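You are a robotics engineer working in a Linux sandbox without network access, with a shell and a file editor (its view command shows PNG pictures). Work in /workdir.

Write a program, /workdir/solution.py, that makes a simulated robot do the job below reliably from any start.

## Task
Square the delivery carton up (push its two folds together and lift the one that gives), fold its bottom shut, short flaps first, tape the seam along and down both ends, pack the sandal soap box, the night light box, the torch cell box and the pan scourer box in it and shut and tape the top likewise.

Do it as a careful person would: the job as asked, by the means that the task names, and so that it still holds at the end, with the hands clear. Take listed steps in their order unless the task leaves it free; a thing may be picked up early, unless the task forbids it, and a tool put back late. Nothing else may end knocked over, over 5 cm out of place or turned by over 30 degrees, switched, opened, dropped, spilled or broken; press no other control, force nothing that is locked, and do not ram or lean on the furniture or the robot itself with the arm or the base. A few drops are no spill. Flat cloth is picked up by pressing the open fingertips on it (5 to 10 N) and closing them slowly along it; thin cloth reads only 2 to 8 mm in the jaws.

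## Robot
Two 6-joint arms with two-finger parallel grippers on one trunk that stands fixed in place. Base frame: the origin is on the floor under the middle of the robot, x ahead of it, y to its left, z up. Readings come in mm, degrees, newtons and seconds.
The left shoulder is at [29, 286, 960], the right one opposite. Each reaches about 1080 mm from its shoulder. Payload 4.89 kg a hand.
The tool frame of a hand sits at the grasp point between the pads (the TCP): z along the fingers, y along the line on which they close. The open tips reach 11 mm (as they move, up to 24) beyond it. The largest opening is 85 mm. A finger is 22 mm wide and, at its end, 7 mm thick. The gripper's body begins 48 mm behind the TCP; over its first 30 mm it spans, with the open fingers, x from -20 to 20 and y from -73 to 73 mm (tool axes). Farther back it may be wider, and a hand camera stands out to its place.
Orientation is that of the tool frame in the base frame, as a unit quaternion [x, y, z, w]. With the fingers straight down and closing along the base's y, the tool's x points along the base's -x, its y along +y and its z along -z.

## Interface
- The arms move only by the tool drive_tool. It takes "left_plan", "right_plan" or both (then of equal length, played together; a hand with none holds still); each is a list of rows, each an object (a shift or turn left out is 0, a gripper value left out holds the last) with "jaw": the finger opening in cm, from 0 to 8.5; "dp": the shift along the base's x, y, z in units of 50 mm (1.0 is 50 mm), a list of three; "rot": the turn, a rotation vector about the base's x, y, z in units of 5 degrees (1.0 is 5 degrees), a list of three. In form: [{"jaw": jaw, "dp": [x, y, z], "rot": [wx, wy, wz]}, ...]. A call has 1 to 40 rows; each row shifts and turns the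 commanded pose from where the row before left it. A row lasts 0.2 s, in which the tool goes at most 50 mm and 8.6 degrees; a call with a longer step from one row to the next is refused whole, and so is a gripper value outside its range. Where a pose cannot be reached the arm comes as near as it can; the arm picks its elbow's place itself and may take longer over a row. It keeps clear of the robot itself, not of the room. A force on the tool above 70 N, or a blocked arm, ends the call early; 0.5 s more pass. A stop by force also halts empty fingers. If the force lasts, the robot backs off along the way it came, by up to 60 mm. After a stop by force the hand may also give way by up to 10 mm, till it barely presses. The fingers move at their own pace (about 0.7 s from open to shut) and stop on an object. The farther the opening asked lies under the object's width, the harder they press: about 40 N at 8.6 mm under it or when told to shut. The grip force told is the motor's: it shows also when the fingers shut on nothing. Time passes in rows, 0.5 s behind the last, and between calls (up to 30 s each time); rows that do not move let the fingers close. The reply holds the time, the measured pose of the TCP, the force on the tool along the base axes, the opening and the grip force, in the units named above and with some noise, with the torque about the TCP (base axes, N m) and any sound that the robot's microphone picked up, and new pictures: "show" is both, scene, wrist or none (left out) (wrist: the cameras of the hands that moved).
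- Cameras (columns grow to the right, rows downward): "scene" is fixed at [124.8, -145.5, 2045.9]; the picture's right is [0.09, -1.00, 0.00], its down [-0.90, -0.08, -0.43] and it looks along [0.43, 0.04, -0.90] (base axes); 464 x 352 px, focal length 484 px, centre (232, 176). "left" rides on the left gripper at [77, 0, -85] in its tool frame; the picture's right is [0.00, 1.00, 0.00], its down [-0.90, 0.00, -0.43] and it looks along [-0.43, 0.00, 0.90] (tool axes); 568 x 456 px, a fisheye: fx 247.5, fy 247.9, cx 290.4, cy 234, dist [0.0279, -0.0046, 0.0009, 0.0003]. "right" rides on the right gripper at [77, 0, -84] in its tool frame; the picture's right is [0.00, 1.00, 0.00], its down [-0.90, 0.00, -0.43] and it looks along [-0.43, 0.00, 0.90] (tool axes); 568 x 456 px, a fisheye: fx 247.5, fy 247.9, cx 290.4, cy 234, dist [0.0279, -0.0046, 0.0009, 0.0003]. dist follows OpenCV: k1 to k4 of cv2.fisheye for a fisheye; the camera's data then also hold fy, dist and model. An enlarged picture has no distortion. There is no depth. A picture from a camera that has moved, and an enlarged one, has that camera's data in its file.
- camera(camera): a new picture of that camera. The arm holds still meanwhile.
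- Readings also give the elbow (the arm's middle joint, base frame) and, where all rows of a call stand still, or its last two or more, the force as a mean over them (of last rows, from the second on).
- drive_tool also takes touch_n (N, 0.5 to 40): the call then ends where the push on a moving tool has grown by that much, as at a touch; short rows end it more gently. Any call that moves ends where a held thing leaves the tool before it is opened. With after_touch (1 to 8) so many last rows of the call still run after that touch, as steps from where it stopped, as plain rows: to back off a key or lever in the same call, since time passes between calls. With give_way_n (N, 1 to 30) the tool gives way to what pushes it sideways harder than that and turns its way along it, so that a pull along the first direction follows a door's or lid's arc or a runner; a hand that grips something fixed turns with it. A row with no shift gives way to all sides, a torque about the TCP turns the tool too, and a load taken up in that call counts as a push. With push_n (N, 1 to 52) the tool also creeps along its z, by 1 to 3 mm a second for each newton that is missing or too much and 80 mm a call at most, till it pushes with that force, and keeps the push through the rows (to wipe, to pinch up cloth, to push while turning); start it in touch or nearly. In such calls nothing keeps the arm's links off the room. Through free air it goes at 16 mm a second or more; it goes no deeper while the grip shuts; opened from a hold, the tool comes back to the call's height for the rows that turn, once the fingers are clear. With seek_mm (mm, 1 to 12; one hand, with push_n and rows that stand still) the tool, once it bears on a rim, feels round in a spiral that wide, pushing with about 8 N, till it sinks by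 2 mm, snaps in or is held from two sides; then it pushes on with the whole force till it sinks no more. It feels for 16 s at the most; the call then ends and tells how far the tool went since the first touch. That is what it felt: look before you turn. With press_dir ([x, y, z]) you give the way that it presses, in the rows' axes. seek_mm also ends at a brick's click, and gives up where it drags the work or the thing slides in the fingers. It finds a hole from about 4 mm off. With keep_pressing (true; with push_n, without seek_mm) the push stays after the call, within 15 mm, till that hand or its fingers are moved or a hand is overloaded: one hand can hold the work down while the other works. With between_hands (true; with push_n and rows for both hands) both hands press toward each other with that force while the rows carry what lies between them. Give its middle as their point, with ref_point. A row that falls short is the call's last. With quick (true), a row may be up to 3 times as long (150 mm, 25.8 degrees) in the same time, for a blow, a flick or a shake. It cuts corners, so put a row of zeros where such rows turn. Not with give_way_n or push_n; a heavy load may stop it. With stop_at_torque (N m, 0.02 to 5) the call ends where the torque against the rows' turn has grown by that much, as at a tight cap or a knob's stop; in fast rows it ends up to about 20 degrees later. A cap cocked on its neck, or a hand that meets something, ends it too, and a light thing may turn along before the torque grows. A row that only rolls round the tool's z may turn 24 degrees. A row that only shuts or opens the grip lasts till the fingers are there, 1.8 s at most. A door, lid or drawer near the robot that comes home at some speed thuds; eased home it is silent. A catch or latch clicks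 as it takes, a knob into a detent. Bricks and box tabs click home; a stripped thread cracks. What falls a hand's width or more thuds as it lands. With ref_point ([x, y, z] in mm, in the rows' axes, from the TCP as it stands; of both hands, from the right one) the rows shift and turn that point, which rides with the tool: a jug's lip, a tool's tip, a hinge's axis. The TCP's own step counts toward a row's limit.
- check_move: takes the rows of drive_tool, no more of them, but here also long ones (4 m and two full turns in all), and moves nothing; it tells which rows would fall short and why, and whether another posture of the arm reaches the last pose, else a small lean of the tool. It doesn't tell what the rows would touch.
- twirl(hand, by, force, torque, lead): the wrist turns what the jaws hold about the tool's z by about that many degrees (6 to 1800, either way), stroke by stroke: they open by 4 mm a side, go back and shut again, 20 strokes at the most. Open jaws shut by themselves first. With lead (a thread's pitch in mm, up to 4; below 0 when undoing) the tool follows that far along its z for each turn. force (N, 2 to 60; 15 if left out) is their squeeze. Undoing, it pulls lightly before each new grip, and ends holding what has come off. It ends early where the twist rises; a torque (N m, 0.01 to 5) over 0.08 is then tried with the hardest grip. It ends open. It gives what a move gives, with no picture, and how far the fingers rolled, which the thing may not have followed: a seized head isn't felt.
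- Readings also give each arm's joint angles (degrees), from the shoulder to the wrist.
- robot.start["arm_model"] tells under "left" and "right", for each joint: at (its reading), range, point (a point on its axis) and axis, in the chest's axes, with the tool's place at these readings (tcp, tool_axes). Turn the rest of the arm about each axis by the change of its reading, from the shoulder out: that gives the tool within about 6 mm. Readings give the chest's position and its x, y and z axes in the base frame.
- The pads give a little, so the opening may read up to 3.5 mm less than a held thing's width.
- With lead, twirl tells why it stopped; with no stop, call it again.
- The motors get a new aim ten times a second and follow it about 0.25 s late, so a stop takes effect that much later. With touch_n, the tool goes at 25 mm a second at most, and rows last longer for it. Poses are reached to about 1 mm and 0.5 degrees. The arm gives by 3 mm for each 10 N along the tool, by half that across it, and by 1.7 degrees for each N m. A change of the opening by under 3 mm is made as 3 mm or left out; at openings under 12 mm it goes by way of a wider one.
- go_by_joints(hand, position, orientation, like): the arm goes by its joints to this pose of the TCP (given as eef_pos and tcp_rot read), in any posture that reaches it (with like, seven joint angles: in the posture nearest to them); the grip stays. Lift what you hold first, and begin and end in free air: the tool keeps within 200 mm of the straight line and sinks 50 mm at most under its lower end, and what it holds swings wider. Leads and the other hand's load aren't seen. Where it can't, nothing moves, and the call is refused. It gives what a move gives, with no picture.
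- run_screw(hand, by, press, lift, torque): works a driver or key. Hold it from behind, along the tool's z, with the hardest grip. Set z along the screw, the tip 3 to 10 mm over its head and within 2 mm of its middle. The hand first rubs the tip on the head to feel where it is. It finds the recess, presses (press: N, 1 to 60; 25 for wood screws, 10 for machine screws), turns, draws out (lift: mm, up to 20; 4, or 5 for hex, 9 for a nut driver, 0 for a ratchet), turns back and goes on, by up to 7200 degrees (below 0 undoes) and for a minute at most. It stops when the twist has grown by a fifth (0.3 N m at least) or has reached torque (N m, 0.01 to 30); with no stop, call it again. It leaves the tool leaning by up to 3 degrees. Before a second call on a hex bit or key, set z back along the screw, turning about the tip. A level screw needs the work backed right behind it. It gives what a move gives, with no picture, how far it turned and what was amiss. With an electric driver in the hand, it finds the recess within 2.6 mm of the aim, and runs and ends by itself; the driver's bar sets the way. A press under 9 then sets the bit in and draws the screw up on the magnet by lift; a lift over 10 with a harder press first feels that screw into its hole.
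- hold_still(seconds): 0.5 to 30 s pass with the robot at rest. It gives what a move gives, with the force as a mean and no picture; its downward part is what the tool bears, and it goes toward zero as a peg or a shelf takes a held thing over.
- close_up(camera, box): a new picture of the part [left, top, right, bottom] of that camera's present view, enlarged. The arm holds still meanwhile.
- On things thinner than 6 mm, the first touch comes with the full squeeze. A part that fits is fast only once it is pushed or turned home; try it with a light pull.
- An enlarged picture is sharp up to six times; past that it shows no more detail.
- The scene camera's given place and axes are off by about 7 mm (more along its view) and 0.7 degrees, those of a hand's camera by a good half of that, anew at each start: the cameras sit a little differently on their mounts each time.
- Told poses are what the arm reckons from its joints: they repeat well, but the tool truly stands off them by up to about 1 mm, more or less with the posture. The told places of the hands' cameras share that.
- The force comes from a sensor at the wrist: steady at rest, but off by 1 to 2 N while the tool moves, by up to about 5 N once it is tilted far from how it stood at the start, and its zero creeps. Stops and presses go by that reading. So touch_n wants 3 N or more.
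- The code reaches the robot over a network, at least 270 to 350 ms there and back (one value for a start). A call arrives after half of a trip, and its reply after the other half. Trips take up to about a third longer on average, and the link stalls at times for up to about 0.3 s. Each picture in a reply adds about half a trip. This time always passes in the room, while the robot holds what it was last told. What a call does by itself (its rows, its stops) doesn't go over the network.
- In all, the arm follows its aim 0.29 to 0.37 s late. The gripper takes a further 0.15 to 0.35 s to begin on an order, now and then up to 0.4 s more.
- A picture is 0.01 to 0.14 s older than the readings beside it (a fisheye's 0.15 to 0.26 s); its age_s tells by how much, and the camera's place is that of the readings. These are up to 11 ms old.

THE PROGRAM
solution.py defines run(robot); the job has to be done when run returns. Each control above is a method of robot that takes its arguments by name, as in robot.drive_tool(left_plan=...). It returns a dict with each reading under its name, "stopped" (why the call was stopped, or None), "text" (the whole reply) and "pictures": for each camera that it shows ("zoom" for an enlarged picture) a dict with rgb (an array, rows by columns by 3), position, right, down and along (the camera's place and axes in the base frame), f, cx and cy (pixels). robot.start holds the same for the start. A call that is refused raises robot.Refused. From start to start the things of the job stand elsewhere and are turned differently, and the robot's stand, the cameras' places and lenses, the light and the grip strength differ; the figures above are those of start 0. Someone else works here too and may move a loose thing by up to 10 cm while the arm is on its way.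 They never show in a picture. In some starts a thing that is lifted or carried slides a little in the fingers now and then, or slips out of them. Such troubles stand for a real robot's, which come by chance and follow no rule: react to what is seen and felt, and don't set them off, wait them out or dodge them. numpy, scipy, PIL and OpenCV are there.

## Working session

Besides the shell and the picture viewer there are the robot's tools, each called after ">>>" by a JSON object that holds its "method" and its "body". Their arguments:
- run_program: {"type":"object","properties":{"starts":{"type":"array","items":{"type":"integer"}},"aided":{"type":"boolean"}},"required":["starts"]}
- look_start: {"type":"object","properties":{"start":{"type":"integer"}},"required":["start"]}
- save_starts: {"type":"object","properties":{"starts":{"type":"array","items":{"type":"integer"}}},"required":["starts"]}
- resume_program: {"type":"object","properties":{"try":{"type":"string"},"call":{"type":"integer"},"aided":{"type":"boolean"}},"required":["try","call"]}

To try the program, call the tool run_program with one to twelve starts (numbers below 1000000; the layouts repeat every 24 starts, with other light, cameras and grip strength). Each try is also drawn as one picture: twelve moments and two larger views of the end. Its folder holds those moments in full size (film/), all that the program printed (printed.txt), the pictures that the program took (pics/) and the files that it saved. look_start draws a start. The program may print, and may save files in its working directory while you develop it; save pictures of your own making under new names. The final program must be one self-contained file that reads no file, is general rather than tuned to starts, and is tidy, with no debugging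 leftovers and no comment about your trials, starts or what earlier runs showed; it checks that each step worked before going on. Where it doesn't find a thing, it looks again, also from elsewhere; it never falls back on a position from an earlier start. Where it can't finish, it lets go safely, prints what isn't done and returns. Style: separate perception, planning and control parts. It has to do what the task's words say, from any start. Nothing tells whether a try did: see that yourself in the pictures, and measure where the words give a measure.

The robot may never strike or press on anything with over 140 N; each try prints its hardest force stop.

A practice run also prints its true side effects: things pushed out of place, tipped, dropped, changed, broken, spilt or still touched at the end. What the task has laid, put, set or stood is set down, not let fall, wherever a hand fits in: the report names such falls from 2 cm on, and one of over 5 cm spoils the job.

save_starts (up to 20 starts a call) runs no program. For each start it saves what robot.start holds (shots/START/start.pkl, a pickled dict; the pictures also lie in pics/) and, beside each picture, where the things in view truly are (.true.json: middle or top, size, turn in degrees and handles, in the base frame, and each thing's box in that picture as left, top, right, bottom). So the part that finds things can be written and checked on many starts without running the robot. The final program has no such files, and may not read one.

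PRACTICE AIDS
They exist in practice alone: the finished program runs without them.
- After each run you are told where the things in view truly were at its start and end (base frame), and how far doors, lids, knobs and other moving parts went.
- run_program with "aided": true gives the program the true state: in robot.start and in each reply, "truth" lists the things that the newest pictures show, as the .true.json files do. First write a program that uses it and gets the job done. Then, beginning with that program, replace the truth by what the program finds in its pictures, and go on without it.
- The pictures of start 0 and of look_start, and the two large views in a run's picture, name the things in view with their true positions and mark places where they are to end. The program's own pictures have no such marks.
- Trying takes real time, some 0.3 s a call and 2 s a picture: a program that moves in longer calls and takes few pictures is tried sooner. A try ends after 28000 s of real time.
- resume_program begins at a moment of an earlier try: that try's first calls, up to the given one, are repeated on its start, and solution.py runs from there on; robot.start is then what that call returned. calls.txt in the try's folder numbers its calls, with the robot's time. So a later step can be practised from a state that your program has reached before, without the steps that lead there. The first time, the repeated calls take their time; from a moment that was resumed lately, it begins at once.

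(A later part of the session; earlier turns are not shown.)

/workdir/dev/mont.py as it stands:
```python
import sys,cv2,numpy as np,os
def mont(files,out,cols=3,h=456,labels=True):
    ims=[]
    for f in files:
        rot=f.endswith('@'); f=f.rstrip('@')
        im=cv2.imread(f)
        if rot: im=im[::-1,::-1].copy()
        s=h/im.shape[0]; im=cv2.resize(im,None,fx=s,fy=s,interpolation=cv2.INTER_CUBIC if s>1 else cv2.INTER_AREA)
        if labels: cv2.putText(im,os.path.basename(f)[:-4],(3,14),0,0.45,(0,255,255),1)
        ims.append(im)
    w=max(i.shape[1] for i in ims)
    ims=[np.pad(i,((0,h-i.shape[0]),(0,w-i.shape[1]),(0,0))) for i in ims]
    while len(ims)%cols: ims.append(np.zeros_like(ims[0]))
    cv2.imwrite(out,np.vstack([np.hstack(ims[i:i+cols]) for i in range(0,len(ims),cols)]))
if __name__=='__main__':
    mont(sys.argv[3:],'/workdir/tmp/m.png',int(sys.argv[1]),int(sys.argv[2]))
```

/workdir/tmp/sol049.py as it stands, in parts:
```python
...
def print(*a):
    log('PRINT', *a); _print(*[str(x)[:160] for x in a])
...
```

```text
truly, at the start (base frame, mm): delivery carton middle [401.0, -95.0, 742.0], turned -107.0 degrees; sandal soap box middle [380.0, 127.0, 760.0], turned -5.0 degrees; delivery carton inside top [358.0, -82.0, 818.0], turned -107.0 degrees; night light box middle [383.0, 205.0, 762.0], turned -10.0 degrees; torch cell box middle [403.0, 281.0, 758.0], turned -6.0 degrees; pan scourer box middle [406.0, 360.0, 763.0], turned -11.0 degrees; carton leaflet middle [737.0, -134.0, 873.0], turned -105.0 degrees; picking tray middle [393.0, 243.0, 747.0], turned -8.0 degrees; delivery carton front top flap middle [486.0, -121.0, 742.0], turned to 0.0 degrees (shut 90.0, open 0.0); delivery carton back top flap middle [442.0,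 -264.0, 751.0], turned to 0.0 degrees (shut 90.0, open 0.0); delivery carton left top flap middle [492.0, -86.0, 748.0], turned to 0.0 degrees (shut 90.0, open 0.0); delivery carton back wall middle [357.0, -238.0, 751.0], turned to 178.0 degrees (shut 90.0, open 0.0); delivery carton left wall middle [411.0, -61.0, 748.0], turned to 2.0 degrees (shut 90.0, open 0.0); red tape gun middle [439.0, -485.0, 769.0], turned 4.0 degrees
truly, at the end (base frame, mm): delivery carton middle [354.0, -188.0, 866.0], turned -25.0 degrees; sandal soap box middle [380.0, 127.0, 760.0], turned -5.0 degrees; delivery carton inside top [386.0, -118.0, 911.0], turned -25.0 degrees; night light box middle [383.0, 205.0, 762.0], turned -10.0 degrees; torch cell box middle [403.0, 281.0, 758.0], turned -6.0 degrees; pan scourer box middle [406.0, 360.0, 763.0], turned -11.0 degrees; picking tray middle [393.0, 243.0, 747.0], turned -8.0 degrees
truly, parts that move: delivery carton front top flap turns from 90 (shut) to 0 (open) degrees: 0 at the start, 0 to 0.9 on the way, 0.9 at the end; delivery carton back top flap turns from 90 (shut) to 0 (open) degrees: 0 at the start, 0 to 0.5 on the way, 0.4 at the end; delivery carton left top flap turns from 90 (shut) to 0 (open) degrees: 0 at the start, 0 to 0 on the way, -0 at the end; delivery carton back wall turns from 90 (shut) to 0 (open) degrees: 178 at the start, 45 to 178 on the way, 91.3 at the end; delivery carton left wall turns from 90 (shut) to 0 (open) degrees: 2 at the start, 2 to 135 on the way, 88.7 at the end; delivery carton left bottom flap turns from 90 (shut) to 0 (open) degrees: 0 at the start, 0 to 160.2 on the way, 97.2 at the end; delivery carton front bottom flap turns from 90 (shut) to 0 (open) degrees: 0 at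 the start, 0 to 90.4 on the way, 52.8 at the end; delivery carton back bottom flap turns from 90 (shut) to 0 (open) degrees: 0 at the start, 0 to 90.3 on the way, 52.5 at the end
Could not drop 0: what the right hand held has slipped out
Could not drop 0: the tape gun is out of reach
Could not drop 0: the tape gun is out of reach
Could not drop 0: the tape gun is out of reach
Could not drop 0: the tape gun is out of reach
Not done: drop 0; drop 1; drop 2

start 76: the program ran to its end; ended at 687 s after 205 calls; force stops 0; side effects: none; picture: runs/062_start76/film.png
truly, at the start (base frame, mm): delivery carton middle [718.0, -150.0, 742.0], turned -57.0 degrees; sandal soap box middle [787.0, 117.0, 760.0], turned 89.0 degrees; delivery carton inside top [681.0, -174.0, 818.0], turned -57.0 degrees; night light box middle [708.0, 114.0, 762.0], turned 84.0 degrees; torch cell box middle [631.0, 126.0, 758.0], turned 88.0 degrees; pan scourer box middle [553.0, 123.0, 763.0], turned 83.0 degrees; delivery carton back bottom flap middle [726.0, -324.0, 751.0], turned to 0.0 degrees (shut 90.0, open 0.0); delivery carton front bottom flap middle [644.0, -198.0, 742.0], turned to 0.0 degrees (shut 90.0, open 0.0); delivery carton back wall middle [800.0, -275.0, 751.0], turned to 178.0 degrees (shut 90.0, open 0.0); delivery carton left bottom flap middle [628.0, -167.0, 748.0], turned to 0.0 degrees (shut 90.0, open 0.0); delivery carton left wall middle [699.0, -120.0, 748.0], turned to 2.0 degrees (shut 90.0, open 0.0); delivery carton back top flap middle [875.0, -227.0, 751.0], turned to 0.0 degrees (shut 90.0, open 0.0); picking tray middle [670.0, 120.0, 747.0], turned 86.0 degrees; delivery carton front top flap middle [793.0, -101.0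, 742.0], turned to 0.0 degrees (shut 90.0, open 0.0); delivery carton left top flap middle [770.0, -74.0, 748.0], turned to 0.0 degrees (shut 90.0, open 0.0); red tape gun middle [870.0, -516.0, 769.0], turned 43.0 degrees
truly, at the end (base frame, mm): delivery carton middle [558.0, -210.0, 866.0], turned -49.0 degrees; sandal soap box middle [787.0, 117.0, 760.0], turned 89.0 degrees; delivery carton inside top [615.0, -159.0, 911.0], turned -49.0 degrees; night light box middle [708.0, 114.0, 762.0], turned 84.0 degrees; torch cell box middle [631.0, 126.0, 758.0], turned 88.0 degrees; pan scourer box middle [553.0, 123.0, 763.0], turned 83.0 degrees
truly, parts that move: delivery carton back bottom flap turns from 90 (shut) to 0 (open) degrees: 0 at the start, 0 to 90.3 on the way, 52.8 at the end; delivery carton front bottom flap turns from 90 (shut) to 0 (open) degrees: 0 at the start, 0 to 90.3 on the way, 52.9 at the end; delivery carton back wall turns from 90 (shut) to 0 (open) degrees: 178 at the start, 45 to 178 on the way, 89.6 at the end; delivery carton left bottom flap turns from 90 (shut) to 0 (open) degrees: 0 at the start, 0 to 143.2 on the way, 87.6 at the end; delivery carton left wall turns from 90 (shut) to 0 (open) degrees: 2 at the start, 2 to 135 on the way, 90.4 at the end; delivery carton back top flap turns from 90 (shut) to 0 (open) degrees: 0 at the start, 0 to 1 on the way, 0.8 at the end; delivery carton front top flap turns from 90 (shut) to 0 (open) degrees: 0 at the start, 0 to 0.9 on the way, 0.9 at the end; delivery carton left top flap turns from 90 (shut) to 0 (open) degrees: 0 at the start, 0 to 0 on the way, -0 at the end
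Could not drop 0: what the right hand held has slipped out
Could not drop 0: the tape gun has fallen out of sight
Could not drop 0: the tape gun has fallen out of sight
Could not drop 0: the tape gun has fallen out of sight
Could not drop 0: the tape gun has fallen out of sight
Not done: drop 0; drop 1; drop 2

start 77: the program ran to its end; ended at 688 s after 215 calls; force stops 0; side effects: none; picture: runs/062_start77/film.png
truly, at the start (base frame, mm): delivery carton middle [696.0, -109.0, 742.0], turned -82.0 degrees; sandal soap box middle [626.0, 153.0, 760.0], turned -103.0 degrees; delivery carton inside top [652.0, -115.0, 818.0], turned -82.0 degrees; night light box middle [703.0, 139.0, 762.0], turned -108.0 degrees; torch cell box middle [775.0, 109.0, 758.0], turned -104.0 degrees; pan scourer box middle [853.0, 95.0, 763.0], turned -109.0 degrees; delivery carton front bottom flap middle [608.0, -121.0, 742.0], turned to 0.0 degrees (shut 90.0, open 0.0); delivery carton left bottom flap middle [607.0, -86.0, 748.0], turned to 0.0 degrees (shut 90.0, open 0.0); delivery carton back bottom flap middle [629.0, -270.0, 751.0], turned to 0.0 degrees (shut 90.0, open 0.0); delivery carton left wall middle [692.0, -74.0, 748.0], turned to 2.0 degrees (shut 90.0, open 0.0); delivery carton back wall middle [717.0, -258.0, 751.0], turned to 178.0 degrees (shut 90.0, open 0.0); picking tray middle [739.0, 124.0, 747.0], turned -106.0 degrees; delivery carton left top flap middle [776.0, -63.0, 748.0], turned to 0.0 degrees (shut 90.0, open 0.0); delivery carton front top flap middle [784.0, -97.0, 742.0], turned to 0.0 degrees (shut 90.0, open 0.0); delivery carton back top flap middle [805.0, -245.0, 751.0], turned to 0.0 degrees (shut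 90.0, open 0.0); red tape gun middle [656.0, -486.0, 769.0], turned 16.0 degrees
truly, at the end (base frame, mm): delivery carton middle [539.0, -300.0, 866.0], turned -51.0 degrees; sandal soap box middle [626.0, 153.0, 760.0], turned -103.0 degrees; delivery carton inside top [599.0, -252.0, 911.0], turned -51.0 degrees; night light box middle [703.0, 139.0, 762.0], turned -108.0 degrees; torch cell box middle [775.0, 109.0, 758.0], turned -104.0 degrees; pan scourer box middle [853.0, 95.0, 763.0], turned -109.0 degrees; delivery carton front bottom flap middle [563.0, -281.0, 940.0], turned to 52.9 degrees (shut 90.0, open 0.0); delivery carton right bottom flap middle [644.0, -308.0, 910.0], turned to 95.5 degrees (shut 90.0, open 0.0)
truly, parts that move: delivery carton front bottom flap turns from 90 (shut) to 0 (open) degrees: 0 at the start, 0 to 90.3 on the way, 52.9 at the end; delivery carton left bottom flap turns from 90 (shut) to 0 (open) degrees: 0 at the start, 0 to 145.5 on the way, 88.1 at the end; delivery carton back bottom flap turns from 90 (shut) to 0 (open) degrees: 0 at the start, 0 to 90.3 on the way, 52.9 at the end; delivery carton left wall turns from 90 (shut) to 0 (open) degrees: 2 at the start, 2 to 135 on the way, 91 at the end; delivery carton back wall turns from 90 (shut) to 0 (open) degrees: 178 at the start, 45 to 178 on the way, 89 at the end; delivery carton left top flap turns from 90 (shut) to 0 (open) degrees: 0 at the start, 0 to 0 on the way, -0 at the end; delivery carton front top flap turns from 90 (shut) to 0 (open) degrees: 0 at the start, 0 to 0.8 on the way, 0.8 at the end; delivery carton back top flap turns from 90 (shut) to 0 (open) degrees: 0 at the start, 0 to 0.8 on the way, 0.7 at the end
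Could not drop 0: what the right hand held has slipped out
Could not drop 0: the tape gun has fallen out of sight
Could not drop 0: the tape gun has fallen out of sight
Could not drop 0: the tape gun has fallen out of sight
Could not drop 0: the tape gun has fallen out of sight
Not done: drop 0; drop 1; drop 2

start 79: the program ran to its end; ended at 722 s after 229 calls; force stops 0; side effects: none; picture: runs/062_start79/film.png
truly, at the start (base frame, mm): delivery carton middle [471.0, -167.0, 742.0], turned -70.0 degrees; sandal soap box middle [622.0, 109.0, 760.0], turned 77.0 degrees; delivery carton inside top [429.0, -183.0, 818.0], turned -70.0 degrees; night light box middle [545.0, 122.0, 762.0], turned 72.0 degrees; torch cell box middle [472.0, 152.0, 758.0], turned 76.0 degrees; pan scourer box middle [395.0, 165.0, 763.0], turned 71.0 degrees; delivery carton back wall middle [523.0, -307.0, 751.0], turned to 178.0 degrees (shut 90.0, open 0.0); delivery carton back bottom flap middle [440.0, -339.0, 751.0], turned to 0.0 degrees (shut 90.0, open 0.0); delivery carton back top flap middle [606.0, -276.0, 751.0], turned to 0.0 degrees (shut 90.0, open 0.0); red tape gun middle [486.0, -561.0, 769.0], turned 24.0 degrees; picking tray middle [509.0, 137.0, 747.0], turned 74.0 degrees; delivery carton front bottom flap middle [388.0, -198.0, 742.0], turned to 0.0 degrees (shut 90.0, open 0.0); delivery carton left wall middle [458.0, -134.0, 748.0], turned to 2.0 degrees (shut 90.0, open 0.0); delivery carton front top flap middle [554.0, -136.0, 742.0], turned to 0.0 degrees (shut 90.0, open 0.0); delivery carton left bottom flap middle [379.0, -164.0, 748.0], turned to 0.0 degrees (shut 90.0, open 0.0); delivery carton left top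 flap middle [538.0, -104.0, 748.0], turned to 0.0 degrees (shut 90.0, open 0.0)
truly, at the end (base frame, mm): delivery carton middle [426.0, -257.0, 866.0], turned -40.0 degrees; sandal soap box middle [622.0, 109.0, 760.0], turned 77.0 degrees; delivery carton inside top [475.0, -198.0, 911.0], turned -40.0 degrees; night light box middle [545.0, 122.0, 762.0], turned 72.0 degrees; torch cell box middle [472.0, 152.0, 758.0], turned 76.0 degrees; pan scourer box middle [395.0, 165.0, 763.0], turned 71.0 degrees; delivery carton front bottom flap middle [446.0, -234.0, 940.0], turned to 52.9 degrees (shut 90.0, open 0.0); delivery carton right bottom flap middle [531.0, -245.0, 912.0], turned to 91.2 degrees (shut 90.0, open 0.0); delivery carton right wall middle [561.0, -269.0, 866.0], turned to 90.6 degrees (shut 90.0, open 0.0)
truly, parts that move: delivery carton back wall turns from 90 (shut) to 0 (open) degrees: 178 at the start, 45 to 178 on the way, 89.4 at the end; delivery carton back bottom flap turns from 90 (shut) to 0 (open) degrees: 0 at the start, 0 to 90.3 on the way, 52.9 at the end; delivery carton back top flap turns from 90 (shut) to 0 (open) degrees: 0 at the start, 0 to 0.8 on the way, 0.7 at the end; delivery carton front bottom flap turns from 90 (shut) to 0 (open) degrees: 0 at the start, 0 to 90.3 on the way, 52.9 at the end; delivery carton left wall turns from 90 (shut) to 0 (open) degrees: 2 at the start, 2 to 135 on the way, 90.6 at the end; delivery carton front top flap turns from 90 (shut) to 0 (open) degrees: 0 at the start, 0 to 0.6 on the way, 0.6 at the end; delivery carton left bottom flap turns from 90 (shut) to 0 (open) degrees: 0 at the start, 0 to 150.8 on the way, 91.3 at the end; delivery carton left top flap turns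 from 90 (shut) to 0 (open) degrees: 0 at the start, 0 to 0 on the way, -0 at the end
Could not drop 0: what the right hand held has slipped out
Could not drop 1: what the right hand held has slipped out
Could not drop 1: the tape gun has fallen out of sight
Could not drop 1: the tape gun has fallen out of sight
Could not drop 1: the tape gun has fallen out of sight
Could not drop 1: the tape gun has fallen out of sight
Not done: drop 1; drop 2

start 80: the program ran to its end; ended at 644 s after 194 calls; force stops 0; side effects: none; picture: runs/062_start80/film.png
truly, at the start (base frame, mm): delivery carton middle [613.0, -119.0, 742.0], turned -73.0 degrees; sandal soap box middle [665.0, 165.0, 760.0], turned 107.0 degrees; delivery carton inside top [570.0, -132.0, 818.0], turned -73.0 degrees; night light box middle [591.0, 139.0, 762.0], turned 102.0 degrees; torch cell box middle [513.0, 128.0, 758.0], turned 106.0 degrees; pan scourer box middle [440.0, 101.0, 763.0], turned 101.0 degrees; picking tray middle [552.0, 133.0, 747.0], turned 104.0 degrees; delivery carton back wall middle [658.0, -262.0, 751.0], turned to 178.0 degrees (shut 90.0, open 0.0); delivery carton back bottom flap middle [573.0, -289.0, 751.0], turned to 0.0 degrees (shut 90.0, open 0.0); delivery carton back top flap middle [743.0, -235.0, 751.0], turned to 0.0 degrees (shut 90.0, open 0.0); delivery carton front bottom flap middle [528.0, -146.0, 742.0], turned to 0.0 degrees (shut 90.0, open 0.0); delivery carton left wall middle [602.0, -86.0, 748.0], turned to 2.0 degrees (shut 90.0, open 0.0); delivery carton left bottom flap middle [521.0, -111.0, 748.0], turned to 0.0 degrees (shut 90.0, open 0.0); delivery carton front top flap middle [698.0, -92.0, 742.0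], turned to 0.0 degrees (shut 90.0, open 0.0); delivery carton left top flap middle [684.0, -60.0, 748.0], turned to 0.0 degrees (shut 90.0, open 0.0); red tape gun middle [753.0, -519.0, 769.0], turned 8.0 degrees
truly, at the end (base frame, mm): delivery carton middle [506.0, -173.0, 866.0], turned -36.0 degrees; sandal soap box middle [665.0, 165.0, 760.0], turned 107.0 degrees; delivery carton inside top [550.0, -110.0, 911.0], turned -36.0 degrees; night light box middle [591.0, 139.0, 762.0], turned 102.0 degrees; torch cell box middle [513.0, 128.0, 758.0], turned 106.0 degrees; pan scourer box middle [440.0, 101.0, 763.0], turned 101.0 degrees; red tape gun middle [828.0, -510.0, 769.0], turned 8.0 degrees; delivery carton right wall middle [640.0, -175.0, 866.0], turned to 90.9 degrees (shut 90.0, open 0.0); delivery carton right top flap middle [640.0, -175.0, 782.0], turned to 0.9 degrees (shut 90.0, open 0.0); delivery carton right bottom flap middle [609.0, -153.0, 915.0], turned to 87.9 degrees (shut 90.0, open 0.0); delivery carton front top flap middle [506.0, -172.0, 778.0], turned to 0.6 degrees (shut 90.0, open 0.0); delivery carton front bottom flap middle [523.0, -148.0, 940.0], turned to 52.6 degrees (shut 90.0, open 0.0)
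truly, parts that move: delivery carton back wall turns from 90 (shut) to 0 (open) degrees: 178 at the start, 45 to 178 on the way, 89.1 at the end; delivery carton back bottom flap turns from 90 (shut) to 0 (open) degrees: 0 at the start, 0 to 90.3 on the way, 52.7 at the end; delivery carton back top flap turns from 90 (shut) to 0 (open) degrees: 0 at the start, 0 to 0.5 on the way, 0.5 at the end; delivery carton front bottom flap turns from 90 (shut) to 0 (open) degrees: 0 at the start, 0 to 90.3 on the way, 52.6 at the end; delivery carton left wall turns from 90 (shut) to 0 (open) degrees: 2 at the start, 2 to 135 on the way, 90.9 at the end; delivery carton left bottom flap turns from 90 (shut) to 0 (open) degrees: 0 at the start, 0 to 162.1 on the way, 98.2 at the end; delivery carton front top flap turns from 90 (shut) to 0 (open) degrees: 0 at the start, 0 to 0.6 on the way, 0.6 at the end; delivery carton left top flap turns from 90 (shut) to 0 (open) degrees: 0 at the start, 0 to 0 on the way, 0 at the end
Could not drop 0: what the right hand held has slipped out
Could not drop 1: what the right hand held has slipped out
Could not drop 2: what the right hand held has slipped out
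The carton is packed and taped.

start 81: the program ran to its end; ended at 350 s after 104 calls; force stops 0; side effects: none; picture: runs/062_start81/film.png
truly, at the start (base frame, mm): delivery carton middle [764.0, -180.0, 742.0], turned -53.0 degrees; sandal soap box middle [497.0, 77.0, 760.0], turned -72.0 degrees; delivery carton inside top [729.0, -207.0, 818.0], turned -53.0 degrees; night light box middle [571.0, 105.0, 762.0], turned -77.0 degrees; torch cell box middle [648.0, 118.0, 758.0], turned -73.0 degrees; pan scourer box middle [721.0, 146.0, 763.0], turned -78.0 degrees; picking tray middle [609.0, 112.0, 747.0], turned -75.0 degrees; delivery carton left bottom flap middle [675.0, -203.0, 748.0], turned to 0.0 degrees (shut 90.0, open 0.0); delivery carton front bottom flap middle [693.0, -234.0, 742.0], turned to 0.0 degrees (shut 90.0, open 0.0); delivery carton back bottom flap middle [784.0, -353.0, 751.0], turned to 0.0 degrees (shut 90.0, open 0.0); delivery carton left wall middle [743.0, -152.0, 748.0], turned to 2.0 degrees (shut 90.0, open 0.0); delivery carton back wall middle [855.0, -300.0, 751.0], turned to 178.0 degrees (shut 90.0, open 0.0); delivery carton left top flap middle [811.0, -101.0, 748.0], turned to 0.0 degrees (shut 90.0, open 0.0); delivery carton front top flap middle [835.0, -127.0, 742.0], turned to 0.0 degrees (shut 90.0, open 0.0)
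truly, at the end (base frame, mm): delivery carton middle [560.0, -238.0, 862.0], turned -51.0 degrees; sandal soap box middle [497.0, 77.0, 760.0], turned -72.0 degrees; delivery carton inside top [618.0, -190.0, 909.0], turned -51.0 degrees; night light box middle [571.0, 105.0, 762.0], turned -77.0 degrees; torch cell box middle [648.0, 118.0, 758.0], turned -73.0 degrees; pan scourer box middle [721.0, 146.0, 763.0], turned -78.0 degrees; delivery carton front bottom flap middle [581.0, -220.0, 937.0], turned to 51.7 degrees (shut 90.0, open 0.0)
truly, parts that move: delivery carton left bottom flap turns from 90 (shut) to 0 (open) degrees: 0 at the start, 0 to 157.5 on the way, 95.7 at the end; delivery carton front bottom flap turns from 90 (shut) to 0 (open) degrees: 0 at the start, 0 to 88.5 on the way, 51.7 at the end; delivery carton back bottom flap turns from 90 (shut) to 0 (open) degrees: 0 at the start, 0 to 90 on the way, 52.6 at the end; delivery carton left wall turns from 90 (shut) to 0 (open) degrees: 2 at the start, 2 to 135 on the way, 89.9 at the end; delivery carton back wall turns from 90 (shut) to 0 (open) degrees: 178 at the start, 45 to 178 on the way, 90.1 at the end; delivery carton left top flap turns from 90 (shut) to 0 (open) degrees: 0 at the start, -0.5 to 0.5 on the way, -0.5 at the end; delivery carton front top flap turns from 90 (shut) to 0 (open) degrees: 0 at the start, 0 to 0.1 on the way, 0 at the end; delivery carton back top flap turns from 90 (shut) to 0 (open) degrees: 0 at the start, 0 to 0.5 on the way, 0.3 at the end
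Could not drop 0: what the right hand held has slipped out
Could not drop 0: the tape gun is out of reach
Could not drop 0: the tape gun is out of reach
Could not drop 0: the tape gun is out of reach
Could not drop 0: the tape gun is out of reach
Not done: drop 0; drop 1; drop 2

start 83: the program ran to its end; ended at 844 s after 249 calls; force stops 0; side effects: none; picture: runs/062_start83/film.png
truly, at the start (base frame, mm): delivery carton middle [777.0, -182.0, 742.0], turned -78.0 degrees; sandal soap box middle [858.0, 200.0, 760.0], turned 122.0 degrees; delivery carton inside top [734.0, -192.0, 818.0], turned -78.0 degrees; night light box middle [794.0, 155.0, 762.0], turned 117.0 degrees; torch cell box middle [722.0, 123.0, 758.0], turned 121.0 degrees; pan scourer box middle [658.0, 78.0, 763.0], turned 116.0 degrees; delivery carton front bottom flap middle [690.0, -201.0, 742.0], turned to 0.0 degrees (shut 90.0, open 0.0); delivery carton left bottom flap middle [687.0, -166.0, 748.0], turned to 0.0 degrees (shut 90.0, open 0.0); delivery carton back bottom flap middle [723.0, -348.0, 751.0], turned to 0.0 degrees (shut 90.0, open 0.0); delivery carton left wall middle [770.0, -148.0, 748.0], turned to 2.0 degrees (shut 90.0, open 0.0); delivery carton back wall middle [809.0, -329.0, 751.0], turned to 178.0 degrees (shut 90.0, open 0.0); picking tray middle [758.0, 139.0, 747.0], turned 119.0 degrees; delivery carton left top flap middle [852.0, -130.0, 748.0], turned to 0.0 degrees (shut 90.0, open 0.0); delivery carton front top flap middle [864.0, -163.0, 742.0], turned to 0.0 degrees (shut 90.0, open 0.0); delivery carton back top flap middle [896.0, -309.0, 751.0], turned to 0.0 degrees (shut 90.0, open 0.0)
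truly, at the end (base frame, mm): delivery carton middle [636.0, -213.0, 866.0], turned -37.0 degrees; sandal soap box middle [858.0, 200.0, 760.0], turned 122.0 degrees; delivery carton inside top [683.0, -152.0, 911.0], turned -37.0 degrees; night light box middle [794.0, 155.0, 762.0], turned 117.0 degrees; torch cell box middle [722.0, 123.0, 758.0], turned 121.0 degrees; pan scourer box middle [658.0, 78.0, 763.0], turned 116.0 degrees; red tape gun middle [893.0, -506.0, 769.0], turned 32.0 degrees; delivery carton right wall middle [772.0, -219.0, 866.0], turned to 89.4 degrees (shut 90.0, open 0.0); delivery carton right top flap middle [772.0, -219.0, 782.0], turned to 0.8 degrees (shut 90.0, open 0.0); delivery carton right bottom flap middle [742.0, -196.0, 915.0], turned to 87.6 degrees (shut 90.0, open 0.0); delivery carton front top flap middle [636.0, -213.0, 778.0], turned to 0.3 degrees (shut 90.0, open 0.0); delivery carton front bottom flap middle [655.0, -189.0, 940.0], turned to 52.6 degrees (shut 90.0, open 0.0)
truly, parts that move: delivery carton front bottom flap turns from 90 (shut) to 0 (open) degrees: 0 at the start, 0 to 90.3 on the way, 52.6 at the end; delivery carton left bottom flap turns from 90 (shut) to 0 (open) degrees: 0 at the start, 0 to 159.3 on the way, 95.9 at the end; delivery carton back bottom flap turns from 90 (shut) to 0 (open) degrees: 0 at the start, 0 to 90.3 on the way, 52.6 at the end; delivery carton left wall turns from 90 (shut) to 0 (open) degrees: 2 at the start, 2 to 135 on the way, 89.4 at the end; delivery carton back wall turns from 90 (shut) to 0 (open) degrees: 178 at the start, 45 to 178 on the way, 90.6 at the end; delivery carton left top flap turns from 90 (shut) to 0 (open) degrees: 0 at the start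, 0 to 0 on the way, -0 at the end; delivery carton front top flap turns from 90 (shut) to 0 (open) degrees: 0 at the start, 0 to 0.4 on the way, 0.3 at the end; delivery carton back top flap turns from 90 (shut) to 0 (open) degrees: 0 at the start, 0 to 0.6 on the way, 0.6 at the end
Could not drop 0: what the right hand held has slipped out
Could not drop 1: what the right hand held has slipped out
Could not drop 2: what the right hand held has slipped out
The carton is packed and taped.

start 92: the program ran to its end; ended at 705 s after 206 calls; force stops 0; side effects: none; picture: runs/062_start92/film.png
truly, at the start (base frame, mm): delivery carton middle [462.0, -214.0, 742.0], turned -102.0 degrees; sandal soap box middle [607.0, 41.0, 760.0], turned 43.0 degrees; delivery carton inside top [418.0, -205.0, 818.0], turned -102.0 degrees; night light box middle [551.0, 96.0, 762.0], turned 38.0 degrees; torch cell box middle [507.0, 161.0, 758.0], turned 42.0 degrees; pan scourer box middle [451.0, 216.0, 763.0], turned 37.0 degrees; delivery carton left top flap middle [552.0, -196.0, 748.0], turned to 0.0 degrees (shut 90.0, open 0.0); delivery carton left wall middle [469.0, -179.0, 748.0], turned to 2.0 degrees (shut 90.0, open 0.0); delivery carton front top flap middle [549.0, -232.0, 742.0], turned to 0.0 degrees (shut 90.0, open 0.0); delivery carton back top flap middle [519.0, -378.0, 751.0], turned to 0.0 degrees (shut 90.0, open 0.0); delivery carton back wall middle [432.0, -361.0, 751.0], turned to 178.0 degrees (shut 90.0, open 0.0); picking tray middle [529.0, 128.0, 747.0], turned 40.0 degrees; delivery carton left bottom flap middle [386.0, -162.0, 748.0], turned to 0.0 degrees (shut 90.0, open 0.0); delivery carton front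 bottom flap middle [375.0, -196.0, 742.0], turned to 0.0 degrees (shut 90.0, open 0.0); delivery carton right wall middle [425.0, -395.0, 744.0], turned to 2.0 degrees (shut 90.0, open 0.0); delivery carton back bottom flap middle [345.0, -343.0, 751.0], turned to 0.0 degrees (shut 90.0, open 0.0)
truly, at the end (base frame, mm): delivery carton middle [410.0, -440.0, 866.0], turned -60.0 degrees; sandal soap box middle [607.0, 41.0, 760.0], turned 43.0 degrees; delivery carton inside top [476.0, -402.0, 911.0], turned -60.0 degrees; night light box middle [551.0, 96.0, 762.0], turned 38.0 degrees; torch cell box middle [507.0, 161.0, 758.0], turned 42.0 degrees; pan scourer box middle [451.0, 216.0, 763.0], turned 37.0 degrees; delivery carton front bottom flap middle [436.0, -425.0, 940.0], turned to 52.9 degrees (shut 90.0, open 0.0); delivery carton right bottom flap middle [512.0, -465.0, 908.0], turned to 98.2 degrees (shut 90.0, open 0.0); delivery carton back bottom flap middle [515.0, -376.0, 940.0], turned to 52.8 degrees (shut 90.0, open 0.0); delivery carton right wall middle [532.0, -497.0, 866.0], turned to 91.1 degrees (shut 90.0, open 0.0); delivery carton left bottom flap middle [439.0, -336.0, 915.0], turned to 88.0 degrees (shut 90.0, open 0.0); delivery carton back wall middle [541.0, -360.0, 866.0], turned to 88.9 degrees (shut 90.0, open 0.0); delivery carton left wall middle [419.0, -304.0, 866.0], turned to 91.1 degrees (shut 90.0, open 0.0); delivery carton right top flap middle [532.0, -497.0, 782.0], turned to -0.0 degrees (shut 90.0, open 0.0); delivery carton front top flap middle [411.0, -440.0, 778.0], turned to 1.0 degrees (shut 90.0, open 0.0)
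truly, parts that move: delivery carton left top flap turns from 90 (shut) to 0 (open) degrees: 0 at the start, 0 to 0 on the way, -0 at the end; delivery carton left wall turns from 90 (shut) to 0 (open) degrees: 2 at the start, 2 to 135 on the way, 91.1 at the end; delivery carton front top flap turns from 90 (shut) to 0 (open) degrees: 0 at the start, 0 to 1 on the way, 1 at the end; delivery carton back top flap turns from 90 (shut) to 0 (open) degrees: 0 at the start, 0 to 0.9 on the way, 0.7 at the end; delivery carton back wall turns from 90 (shut) to 0 (open) degrees: 178 at the start, 45 to 178 on the way, 88.9 at the end; delivery carton left bottom flap turns from 90 (shut) to 0 (open) degrees: 0 at the start, 0 to 144.1 on the way, 88 at the end; delivery carton front bottom flap turns from 90 (shut) to 0 (open) degrees: 0 at the start, 0 to 90.3 on the way, 52.9 at the end; delivery carton right wall turns from 90 (shut) to 0 (open) degrees: 2 at the start, 2 to 135 on the way, 91.1 at the end
Could not drop 0: what the right hand held has slipped out
Could not drop 1: what the right hand held has slipped out
Could not drop 2: what the right hand held has slipped out
Could not drop 2: the tape gun is out of reach
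Could not drop 2: the tape gun is out of reach
Could not drop 2: the tape gun is out of reach
Could not drop 2: the tape gun is out of reach
Not done: drop 2

start 95: the program ran to its end; ended at 1182 s after 371 calls; force stops 0; side effects: none; picture: runs/062_start95/film.png
truly, at the start (base frame, mm): delivery carton middle [596.0, -126.0, 742.0], turned -112.0 degrees; sandal soap box middle [809.0, 107.0, 760.0], turned 91.0 degrees; delivery carton inside top [554.0, -109.0, 818.0], turned -112.0 degrees; night light box middle [731.0, 101.0, 762.0], turned 86.0 degrees; torch cell box middle [653.0, 111.0, 758.0], turned 90.0 degrees; pan scourer box middle [575.0, 105.0, 763.0], turned 85.0 degrees; picking tray middle [692.0, 106.0, 747.0], turned 88.0 degrees; delivery carton back top flap middle [623.0, -298.0, 751.0], turned to 0.0 degrees (shut 90.0, open 0.0); delivery carton back wall middle [541.0, -265.0, 751.0], turned to 178.0 degrees (shut 90.0, open 0.0); delivery carton front top flap middle [678.0, -159.0, 742.0], turned to 0.0 degrees (shut 90.0, open 0.0); delivery carton left top flap middle [688.0, -125.0, 748.0], turned to 0.0 degrees (shut 90.0, open 0.0); delivery carton back bottom flap middle [458.0, -232.0, 751.0], turned to 0.0 degrees (shut 90.0, open 0.0); delivery carton left wall middle [609.0, -93.0, 748.0], turned to 2.0 degrees (shut 90.0, open 0.0); delivery carton front bottom flap middle [513.0, -93.0, 742.0], turned to 0.0 degrees (shut 90.0, open 0.0); delivery carton left bottom flap middle [530.0, -62.0, 748.0], turned to 0.0 degrees (shut 90.0, open 0.0); carton leaflet middle [891.0, -335.0, 873.0], turned -108.0 degrees
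truly, at the end (base frame, mm): delivery carton middle [508.0, -196.0, 866.0], turned -20.0 degrees; sandal soap box middle [809.0, 107.0, 760.0], turned 91.0 degrees; night light box middle [731.0, 101.0, 762.0], turned 86.0 degrees; torch cell box middle [653.0, 111.0, 758.0], turned 90.0 degrees; pan scourer box middle [575.0, 105.0, 763.0], turned 85.0 degrees; red tape gun middle [503.0, -634.0, 769.0], turned 3.0 degrees
truly, parts that move: delivery carton back top flap turns from 90 (shut) to 0 (open) degrees: 0 at the start, -0.2 to 0.7 on the way, 0.5 at the end; delivery carton back wall turns from 90 (shut) to 0 (open) degrees: 178 at the start, 45 to 178 on the way, 90.1 at the end; delivery carton front top flap turns from 90 (shut) to 0 (open) degrees: 0 at the start, 0 to 1 on the way, 1 at the end; delivery carton left top flap turns from 90 (shut) to 0 (open) degrees: 0 at the start, 0 to 0 on the way, -0 at the end; delivery carton back bottom flap turns from 90 (shut) to 0 (open) degrees: 0 at the start, 0 to 90.4 on the way, 52.8 at the end; delivery carton left wall turns from 90 (shut) to 0 (open) degrees: 2 at the start, 2 to 135 on the way, 89.9 at the end; delivery carton front bottom flap turns from 90 (shut) to 0 (open) degrees: 0 at the start, 0 to 90.4 on the way, 52.7 at the end; delivery carton left bottom flap turns from 90 (shut) to 0 (open) degrees: 0 at the start, 0 to 151.9 on the way, 92.1 at the end
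Could not drop 0: what the right hand held has slipped out
Could not drop 0: what the right hand held has slipped out
Could not drop 0: what the right hand held has slipped out
Could not drop 1: what the right hand held has slipped out
Could not drop 1: what the right hand held has slipped out
Could not drop 2: what the right hand held has slipped out
Could not drop 2: what the right hand held has slipped out
The carton is packed and taped.
```

```bash
cd /workdir; for s in 72 73 75 76 77 79 81 92; do echo "=== $s"; grep -E "INJECTED|rediscover|== [5-7]" runs/062_start$s/log.txt | cut -c1-110 | uniq | head -14; done; ls runs/062_start73 runs/062_start73/film; sed -n 110,238p src/45_scene.py
```

```text
=== 72
== 5 drop 0 (call 67, t 261)
    INJECTED DROP 24 40
    rediscover tape gun True [ 929.9 -495.8  151.3] 180  
== 5 drop 0 (call 112, t 381)
== 5 drop 0 (call 139, t 481)
== 6 drop 1 (call 139, t 481)
== 6 drop 1 (call 147, t 508)
== 6 drop 1 (call 155, t 536)
== 6 drop 1 (call 167, t 570)
=== 73
== 5 drop 0 (call 69, t 241)
    INJECTED DROP 32 40
    rediscover tape gun True [ 561.4 -552.    77.7] 270  
== 5 drop 0 (call 97, t 314)
== 6 drop 1 (call 122, t 425)
    INJECTED DROP 18 40
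    rediscover tape gun False [ 694.  -696.    94.8] 0  
    rediscover tape gun False [ 694.  -688.    94.8] 0  
=== 75
== 5 drop 0 (call 86, t 292)
    INJECTED DROP 21 40
    rediscover tape gun True [650.3 -66.3 230.5] 0  
== 5 drop 0 (call 127, t 406)
== 5 drop 0 (call 131, t 436)
== 5 drop 0 (call 134, t 458)
== 5 drop 0 (call 136, t 474)
=== 76
== 5 drop 0 (call 67, t 244)
    INJECTED DROP 23 40
    rediscover tape gun False [ 950.  -304.   107.4] 0  
=== 77
== 5 drop 0 (call 78, t 264)
    INJECTED DROP 24 40
    rediscover tape gun False [ 838.  -392.    96.6] 0  
=== 79
== 5 drop 0 (call 69, t 237)
    INJECTED DROP 20 40
== 5 drop 0 (call 89, t 299)
== 6 drop 1 (call 89, t 299)
    INJECTED DROP 25 40
    rediscover tape gun False [ 726.  -512.   110.8] 0  
=== 81
== 5 drop 0 (call 68, t 244)
    INJECTED DROP 13 40
    rediscover tape gun True [1008.9 -645.6   65.5] 270  
== 5 drop 0 (call 95, t 313)
== 5 drop 0 (call 99, t 332)
== 5 drop 0 (call 101, t 337)
== 5 drop 0 (call 102, t 340)
=== 92
== 5 drop 0 (call 77, t 274)
    INJECTED DROP 32 40
    rediscover tape gun True [ 686.5 -833.1   79.5] 0  
== 5 drop 0 (call 104, t 350)
== 6 drop 1 (call 115, t 389)
    INJECTED DROP 20 40
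    rediscover tape gun True [ 532.7 -728.1   20.9] 270  
== 6 drop 1 (call 143, t 466)
== 7 drop 2 (call 171, t 587)
    INJECTED DROP 26 40
    rediscover tape gun True [ 863.4 -787.1   98.4] 0  
== 7 drop 2 (call 197, t 671)
== 7 drop 2 (call 201, t 688)
== 7 drop 2 (call 203, t 693)
runs/062_start73:
calls.txt
film
film.png
log.txt
pics
printed.txt
solution.py
state.json
texts.txt

runs/062_start73/film:
00_0s.png
01_33s.png
02_68s.png
03_117s.png
04_152s.png
05_201s.png
06_246s.png
07_307s.png
08_402s.png
09_505s.png
10_651s.png
11_797s.png
                elsewhere = self._search(thing, views, form, thing.place[:2], 132, thing.place[2] + np.arange(-48, 49, 12))
                result = elsewhere if elsewhere.share > result.share + 0.08 else result
        change = result.values[:3] - thing.place
        return result, np.linalg.norm(change[:2]) + thing.size / 130 * abs(change[2])

    def _adopt(self, thing, result, views):
        if result.share >= POOR_SHARE:
            thing.place, thing.form, thing.views = result.values[:3], result.values[3:], views
        return result.share >= POOR_SHARE

    def discover(self, thing, views, calibrate=False):
        """Look for a thing anywhere on the table, or a box anywhere about the tray."""
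        chart = plan_view(views, thing.parts[0][0], self.height + 15) * (self.room_on_table(MAP) > -20)
        if thing in self.boxes and self.tray.place is not None:
            chart *= ramp(np.linalg.norm(MAP[..., :2] - self.tray.place[:2], axis=-1), 350, 140) * (self.room_on_table(MAP) > 15)
        yaws = np.arange(0, thing.period, 12) + (0 if thing.place is None else thing.place[2] - thing.period / 2)
        return self._adopt(thing, self._search(thing, views, thing.form, densest(chart, thing.size), 40 + thing.size / 2, yaws, calibrate), [])

    def spot_gun(self, views):
        """Note roughly where the gun has tumbled to."""
        self.gun.place[:2] = densest(plan_view(views, "red", self.height + 30) * (self.room_on_table(MAP) > -20), 100)

    def rediscover(self, thing, views):
        """Look all round the spot where a thing has fallen; it may have rolled over."""
        former, results = thing.roll, {}
        for roll in thing.rolls:
            thing.lie(roll)
            results[roll] = self._search(thing, views, thing.form, thing.place[:2], 240, np.arange(0, thing.period, 12))
        roll = max(results, key=lambda roll: results[roll].share + 0.1 * (roll == 0))
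        found = results[roll].share > FAIR_SHARE - 0.1 * (thing is self.gun)
        thing.lie(roll if found else former)
        return found and self._adopt(thing, results[roll], views)

    def over_carton(self, thing):
        return (abs(self.way_to(self.carton, thing.place)[:2, 3]) < [HALF_LENGTH, HALF_WIDTH + 15]).all()

    def follow(self, thing, views):
        """Find a thing near where it was. Returns how far it has moved, or None if it is not seen."""
        result, shifted = self._locate(thing, views)
        return shifted if self._adopt(thing, result, views) else None

    def confirm(self, thing, views):
        """How far close views show a thing off where it was seen last, or None if they leave that in doubt."""
        result, shifted = self._locate(thing, views)
        if shifted > UNMOVED:
            in_full_view = thing in self.boxes and result.share >= GOOD_SHARE
            return shifted if in_full_view and self._adopt(thing, result, views) else None
        if result.share < POOR_SHARE:
            return None
        views = thing.views[:4] + views
        return shifted if self._adopt(thing, self._fit(thing, views, thing.place, thing.form), views) else None

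    def glance(self, things, views):
        """Take note of those things that the views plainly show elsewhere. Returns whether there are any."""
        gone = [thing for thing in things if self._fit(thing, views, thing.place, thing.form).share < POOR_SHARE]
        found = [(thing, *self._locate(thing, views)) for thing in gone]
        return any([self._adopt(thing, result, []) for thing, result, shifted in found
                    if shifted > 2 * UNMOVED and result.share > FAIR_SHARE and result.spread[:2].max() < 1.5])

    def survey(self, views):
        """Find the table and all things, and learn the cameras' errors from the flat carton. Returns what is missing."""
        learn_table_hue(views)
        self.height = table_height_by_sight(views)
        self.table.place = table_place(views, self.height)
        if not self.discover(self.carton, views, calibrate=True):
            return [self.carton]
        self._find_slots(views)
        result = fit(views, [("card", lambda values: placed(tube_shape(FLAT), values[3])(values[:3]))],
                     np.r_[self.carton.place, self.height], [25, 25, 12, 15], calibrate=True)
        self.carton.place, self.height = result.values[:3], result.values[3]
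        self.table.place = table_place(views, self.height)
        missing = [thing for thing in (self.tray, self.gun, *self.boxes) if not self.discover(thing, views)]
        place, score = search(views, leaflet_marks, self.height, self.table.place[:2], 400, np.arange(-170, -9, 10), 16)
        if score < 0.4:
            return missing + [self.leaflet]
        self.leaflet.place, _ = search(views, leaflet_marks, self.height, place[:2], 20, place[2] + np.arange(-8, 9, 2), 4)
        return missing

    def correct_height(self, height, views):
        """Fit the survey anew to the table's height as it was felt."""
        self.height = height
        for thing in (self.carton, self.tray, self.gun, *self.boxes):
            self._adopt(thing, self._fit(thing, views, thing.place, thing.form, calibrate=thing is self.carton), [])

    def _find_slots(self, views):
        """The flat carton's outline is the same when turned round; the slots between its upper flaps are not."""
        def darkness(place):
            slot, beside = (apply(planar(place, self.height), grid(xs, (-105, -90, -75, 75, 90, 105), [10]))
                            for xs in ((37, 40, 43), (26, 54)))
            return sum(lookup(view.light, view.project(beside)).mean() - lookup(view.light, view.project(slot)).mean()
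                       for view in views)

        place = self.carton.place
        best = max((place, place + 180 * Z + 2 * FLAT_MIDDLE * heading(place[2])), key=darkness)
        self.carton.place = np.array([*best[:2], wrap(best[2])])


def gun_in_hand(views, tool, grip):
    """The tool's pose in the frame of the gun that it holds, or None. `grip` is how it was seen last."""
    def regrip(values):
        return grip @ shift(values[:3]) @ turn(values[3:])

    parts = [("red", lambda values: [apply(tool @ np.linalg.inv(regrip(values)), solid) for solid in GUN_RED])]
    for slide, pivot in itertools.product((0, 15, -15), (0, -12, 12)):
        result = fit(views, parts, np.array([slide, 0, 0, 0, pivot, 0]), [6, 1, 6, 0.7, 4, 0.7], reaches=(14, 12, 8, 5, 3, 3))
        if result.share > POOR_SHARE:
            return regrip(result.values)
    return None


def untaped(views, frame, rim):
    """The stretches of the seam and the end walls on which no view shows a band unlike the card beside it."""
    end, top = HALF_LENGTH + CARD / 2, rim + CARD / 2
    stretches = {"the seam": (grid(np.arange(-100, 101, 20), [0], [top]), Z),
                 "the left end": (grid([-end], [0], top - np.array([10, 22, 34])), -X),
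                 "the right end": (grid([end], [0], top - np.array([10, 22, 34])), X)}
    bare = []
    for name, (points, normal) in stretches.items():
        contrasts = []
        for view in views:
            if unit(view.pose()[:3, 3] - apply(frame, points).mean(0)) @ frame[:3, :3] @ normal > 0.1:
                colours = view.colours(apply(frame, points[:, None] + Y * column([-10, 10, -42, 42])))[..., :3]
                colours[..., 2] = 0.3 * np.log(colours[..., 2] + 0.02)
                contrasts.append(np.linalg.norm(colours[:, :2] - colours[:, 2:], axis=-1))
        if contrasts and (np.max(contrasts, axis=0).min(-1) < 0.06).mean() > 0.15:
            bare.append(name)
    return bare
```

```bash
cd /workdir; python3 dev/mont.py 4 380 $(for s in 72 73 75 76 77 79 81 92; do ls runs/062_start$s/film/11_*; done); python3 -c "
from PIL import Image;print(Image.open('tmp/m.png').size, Image.open('runs/062_start73/film.png').size)"
```

```text
(2432, 760) (1280, 1000)
```

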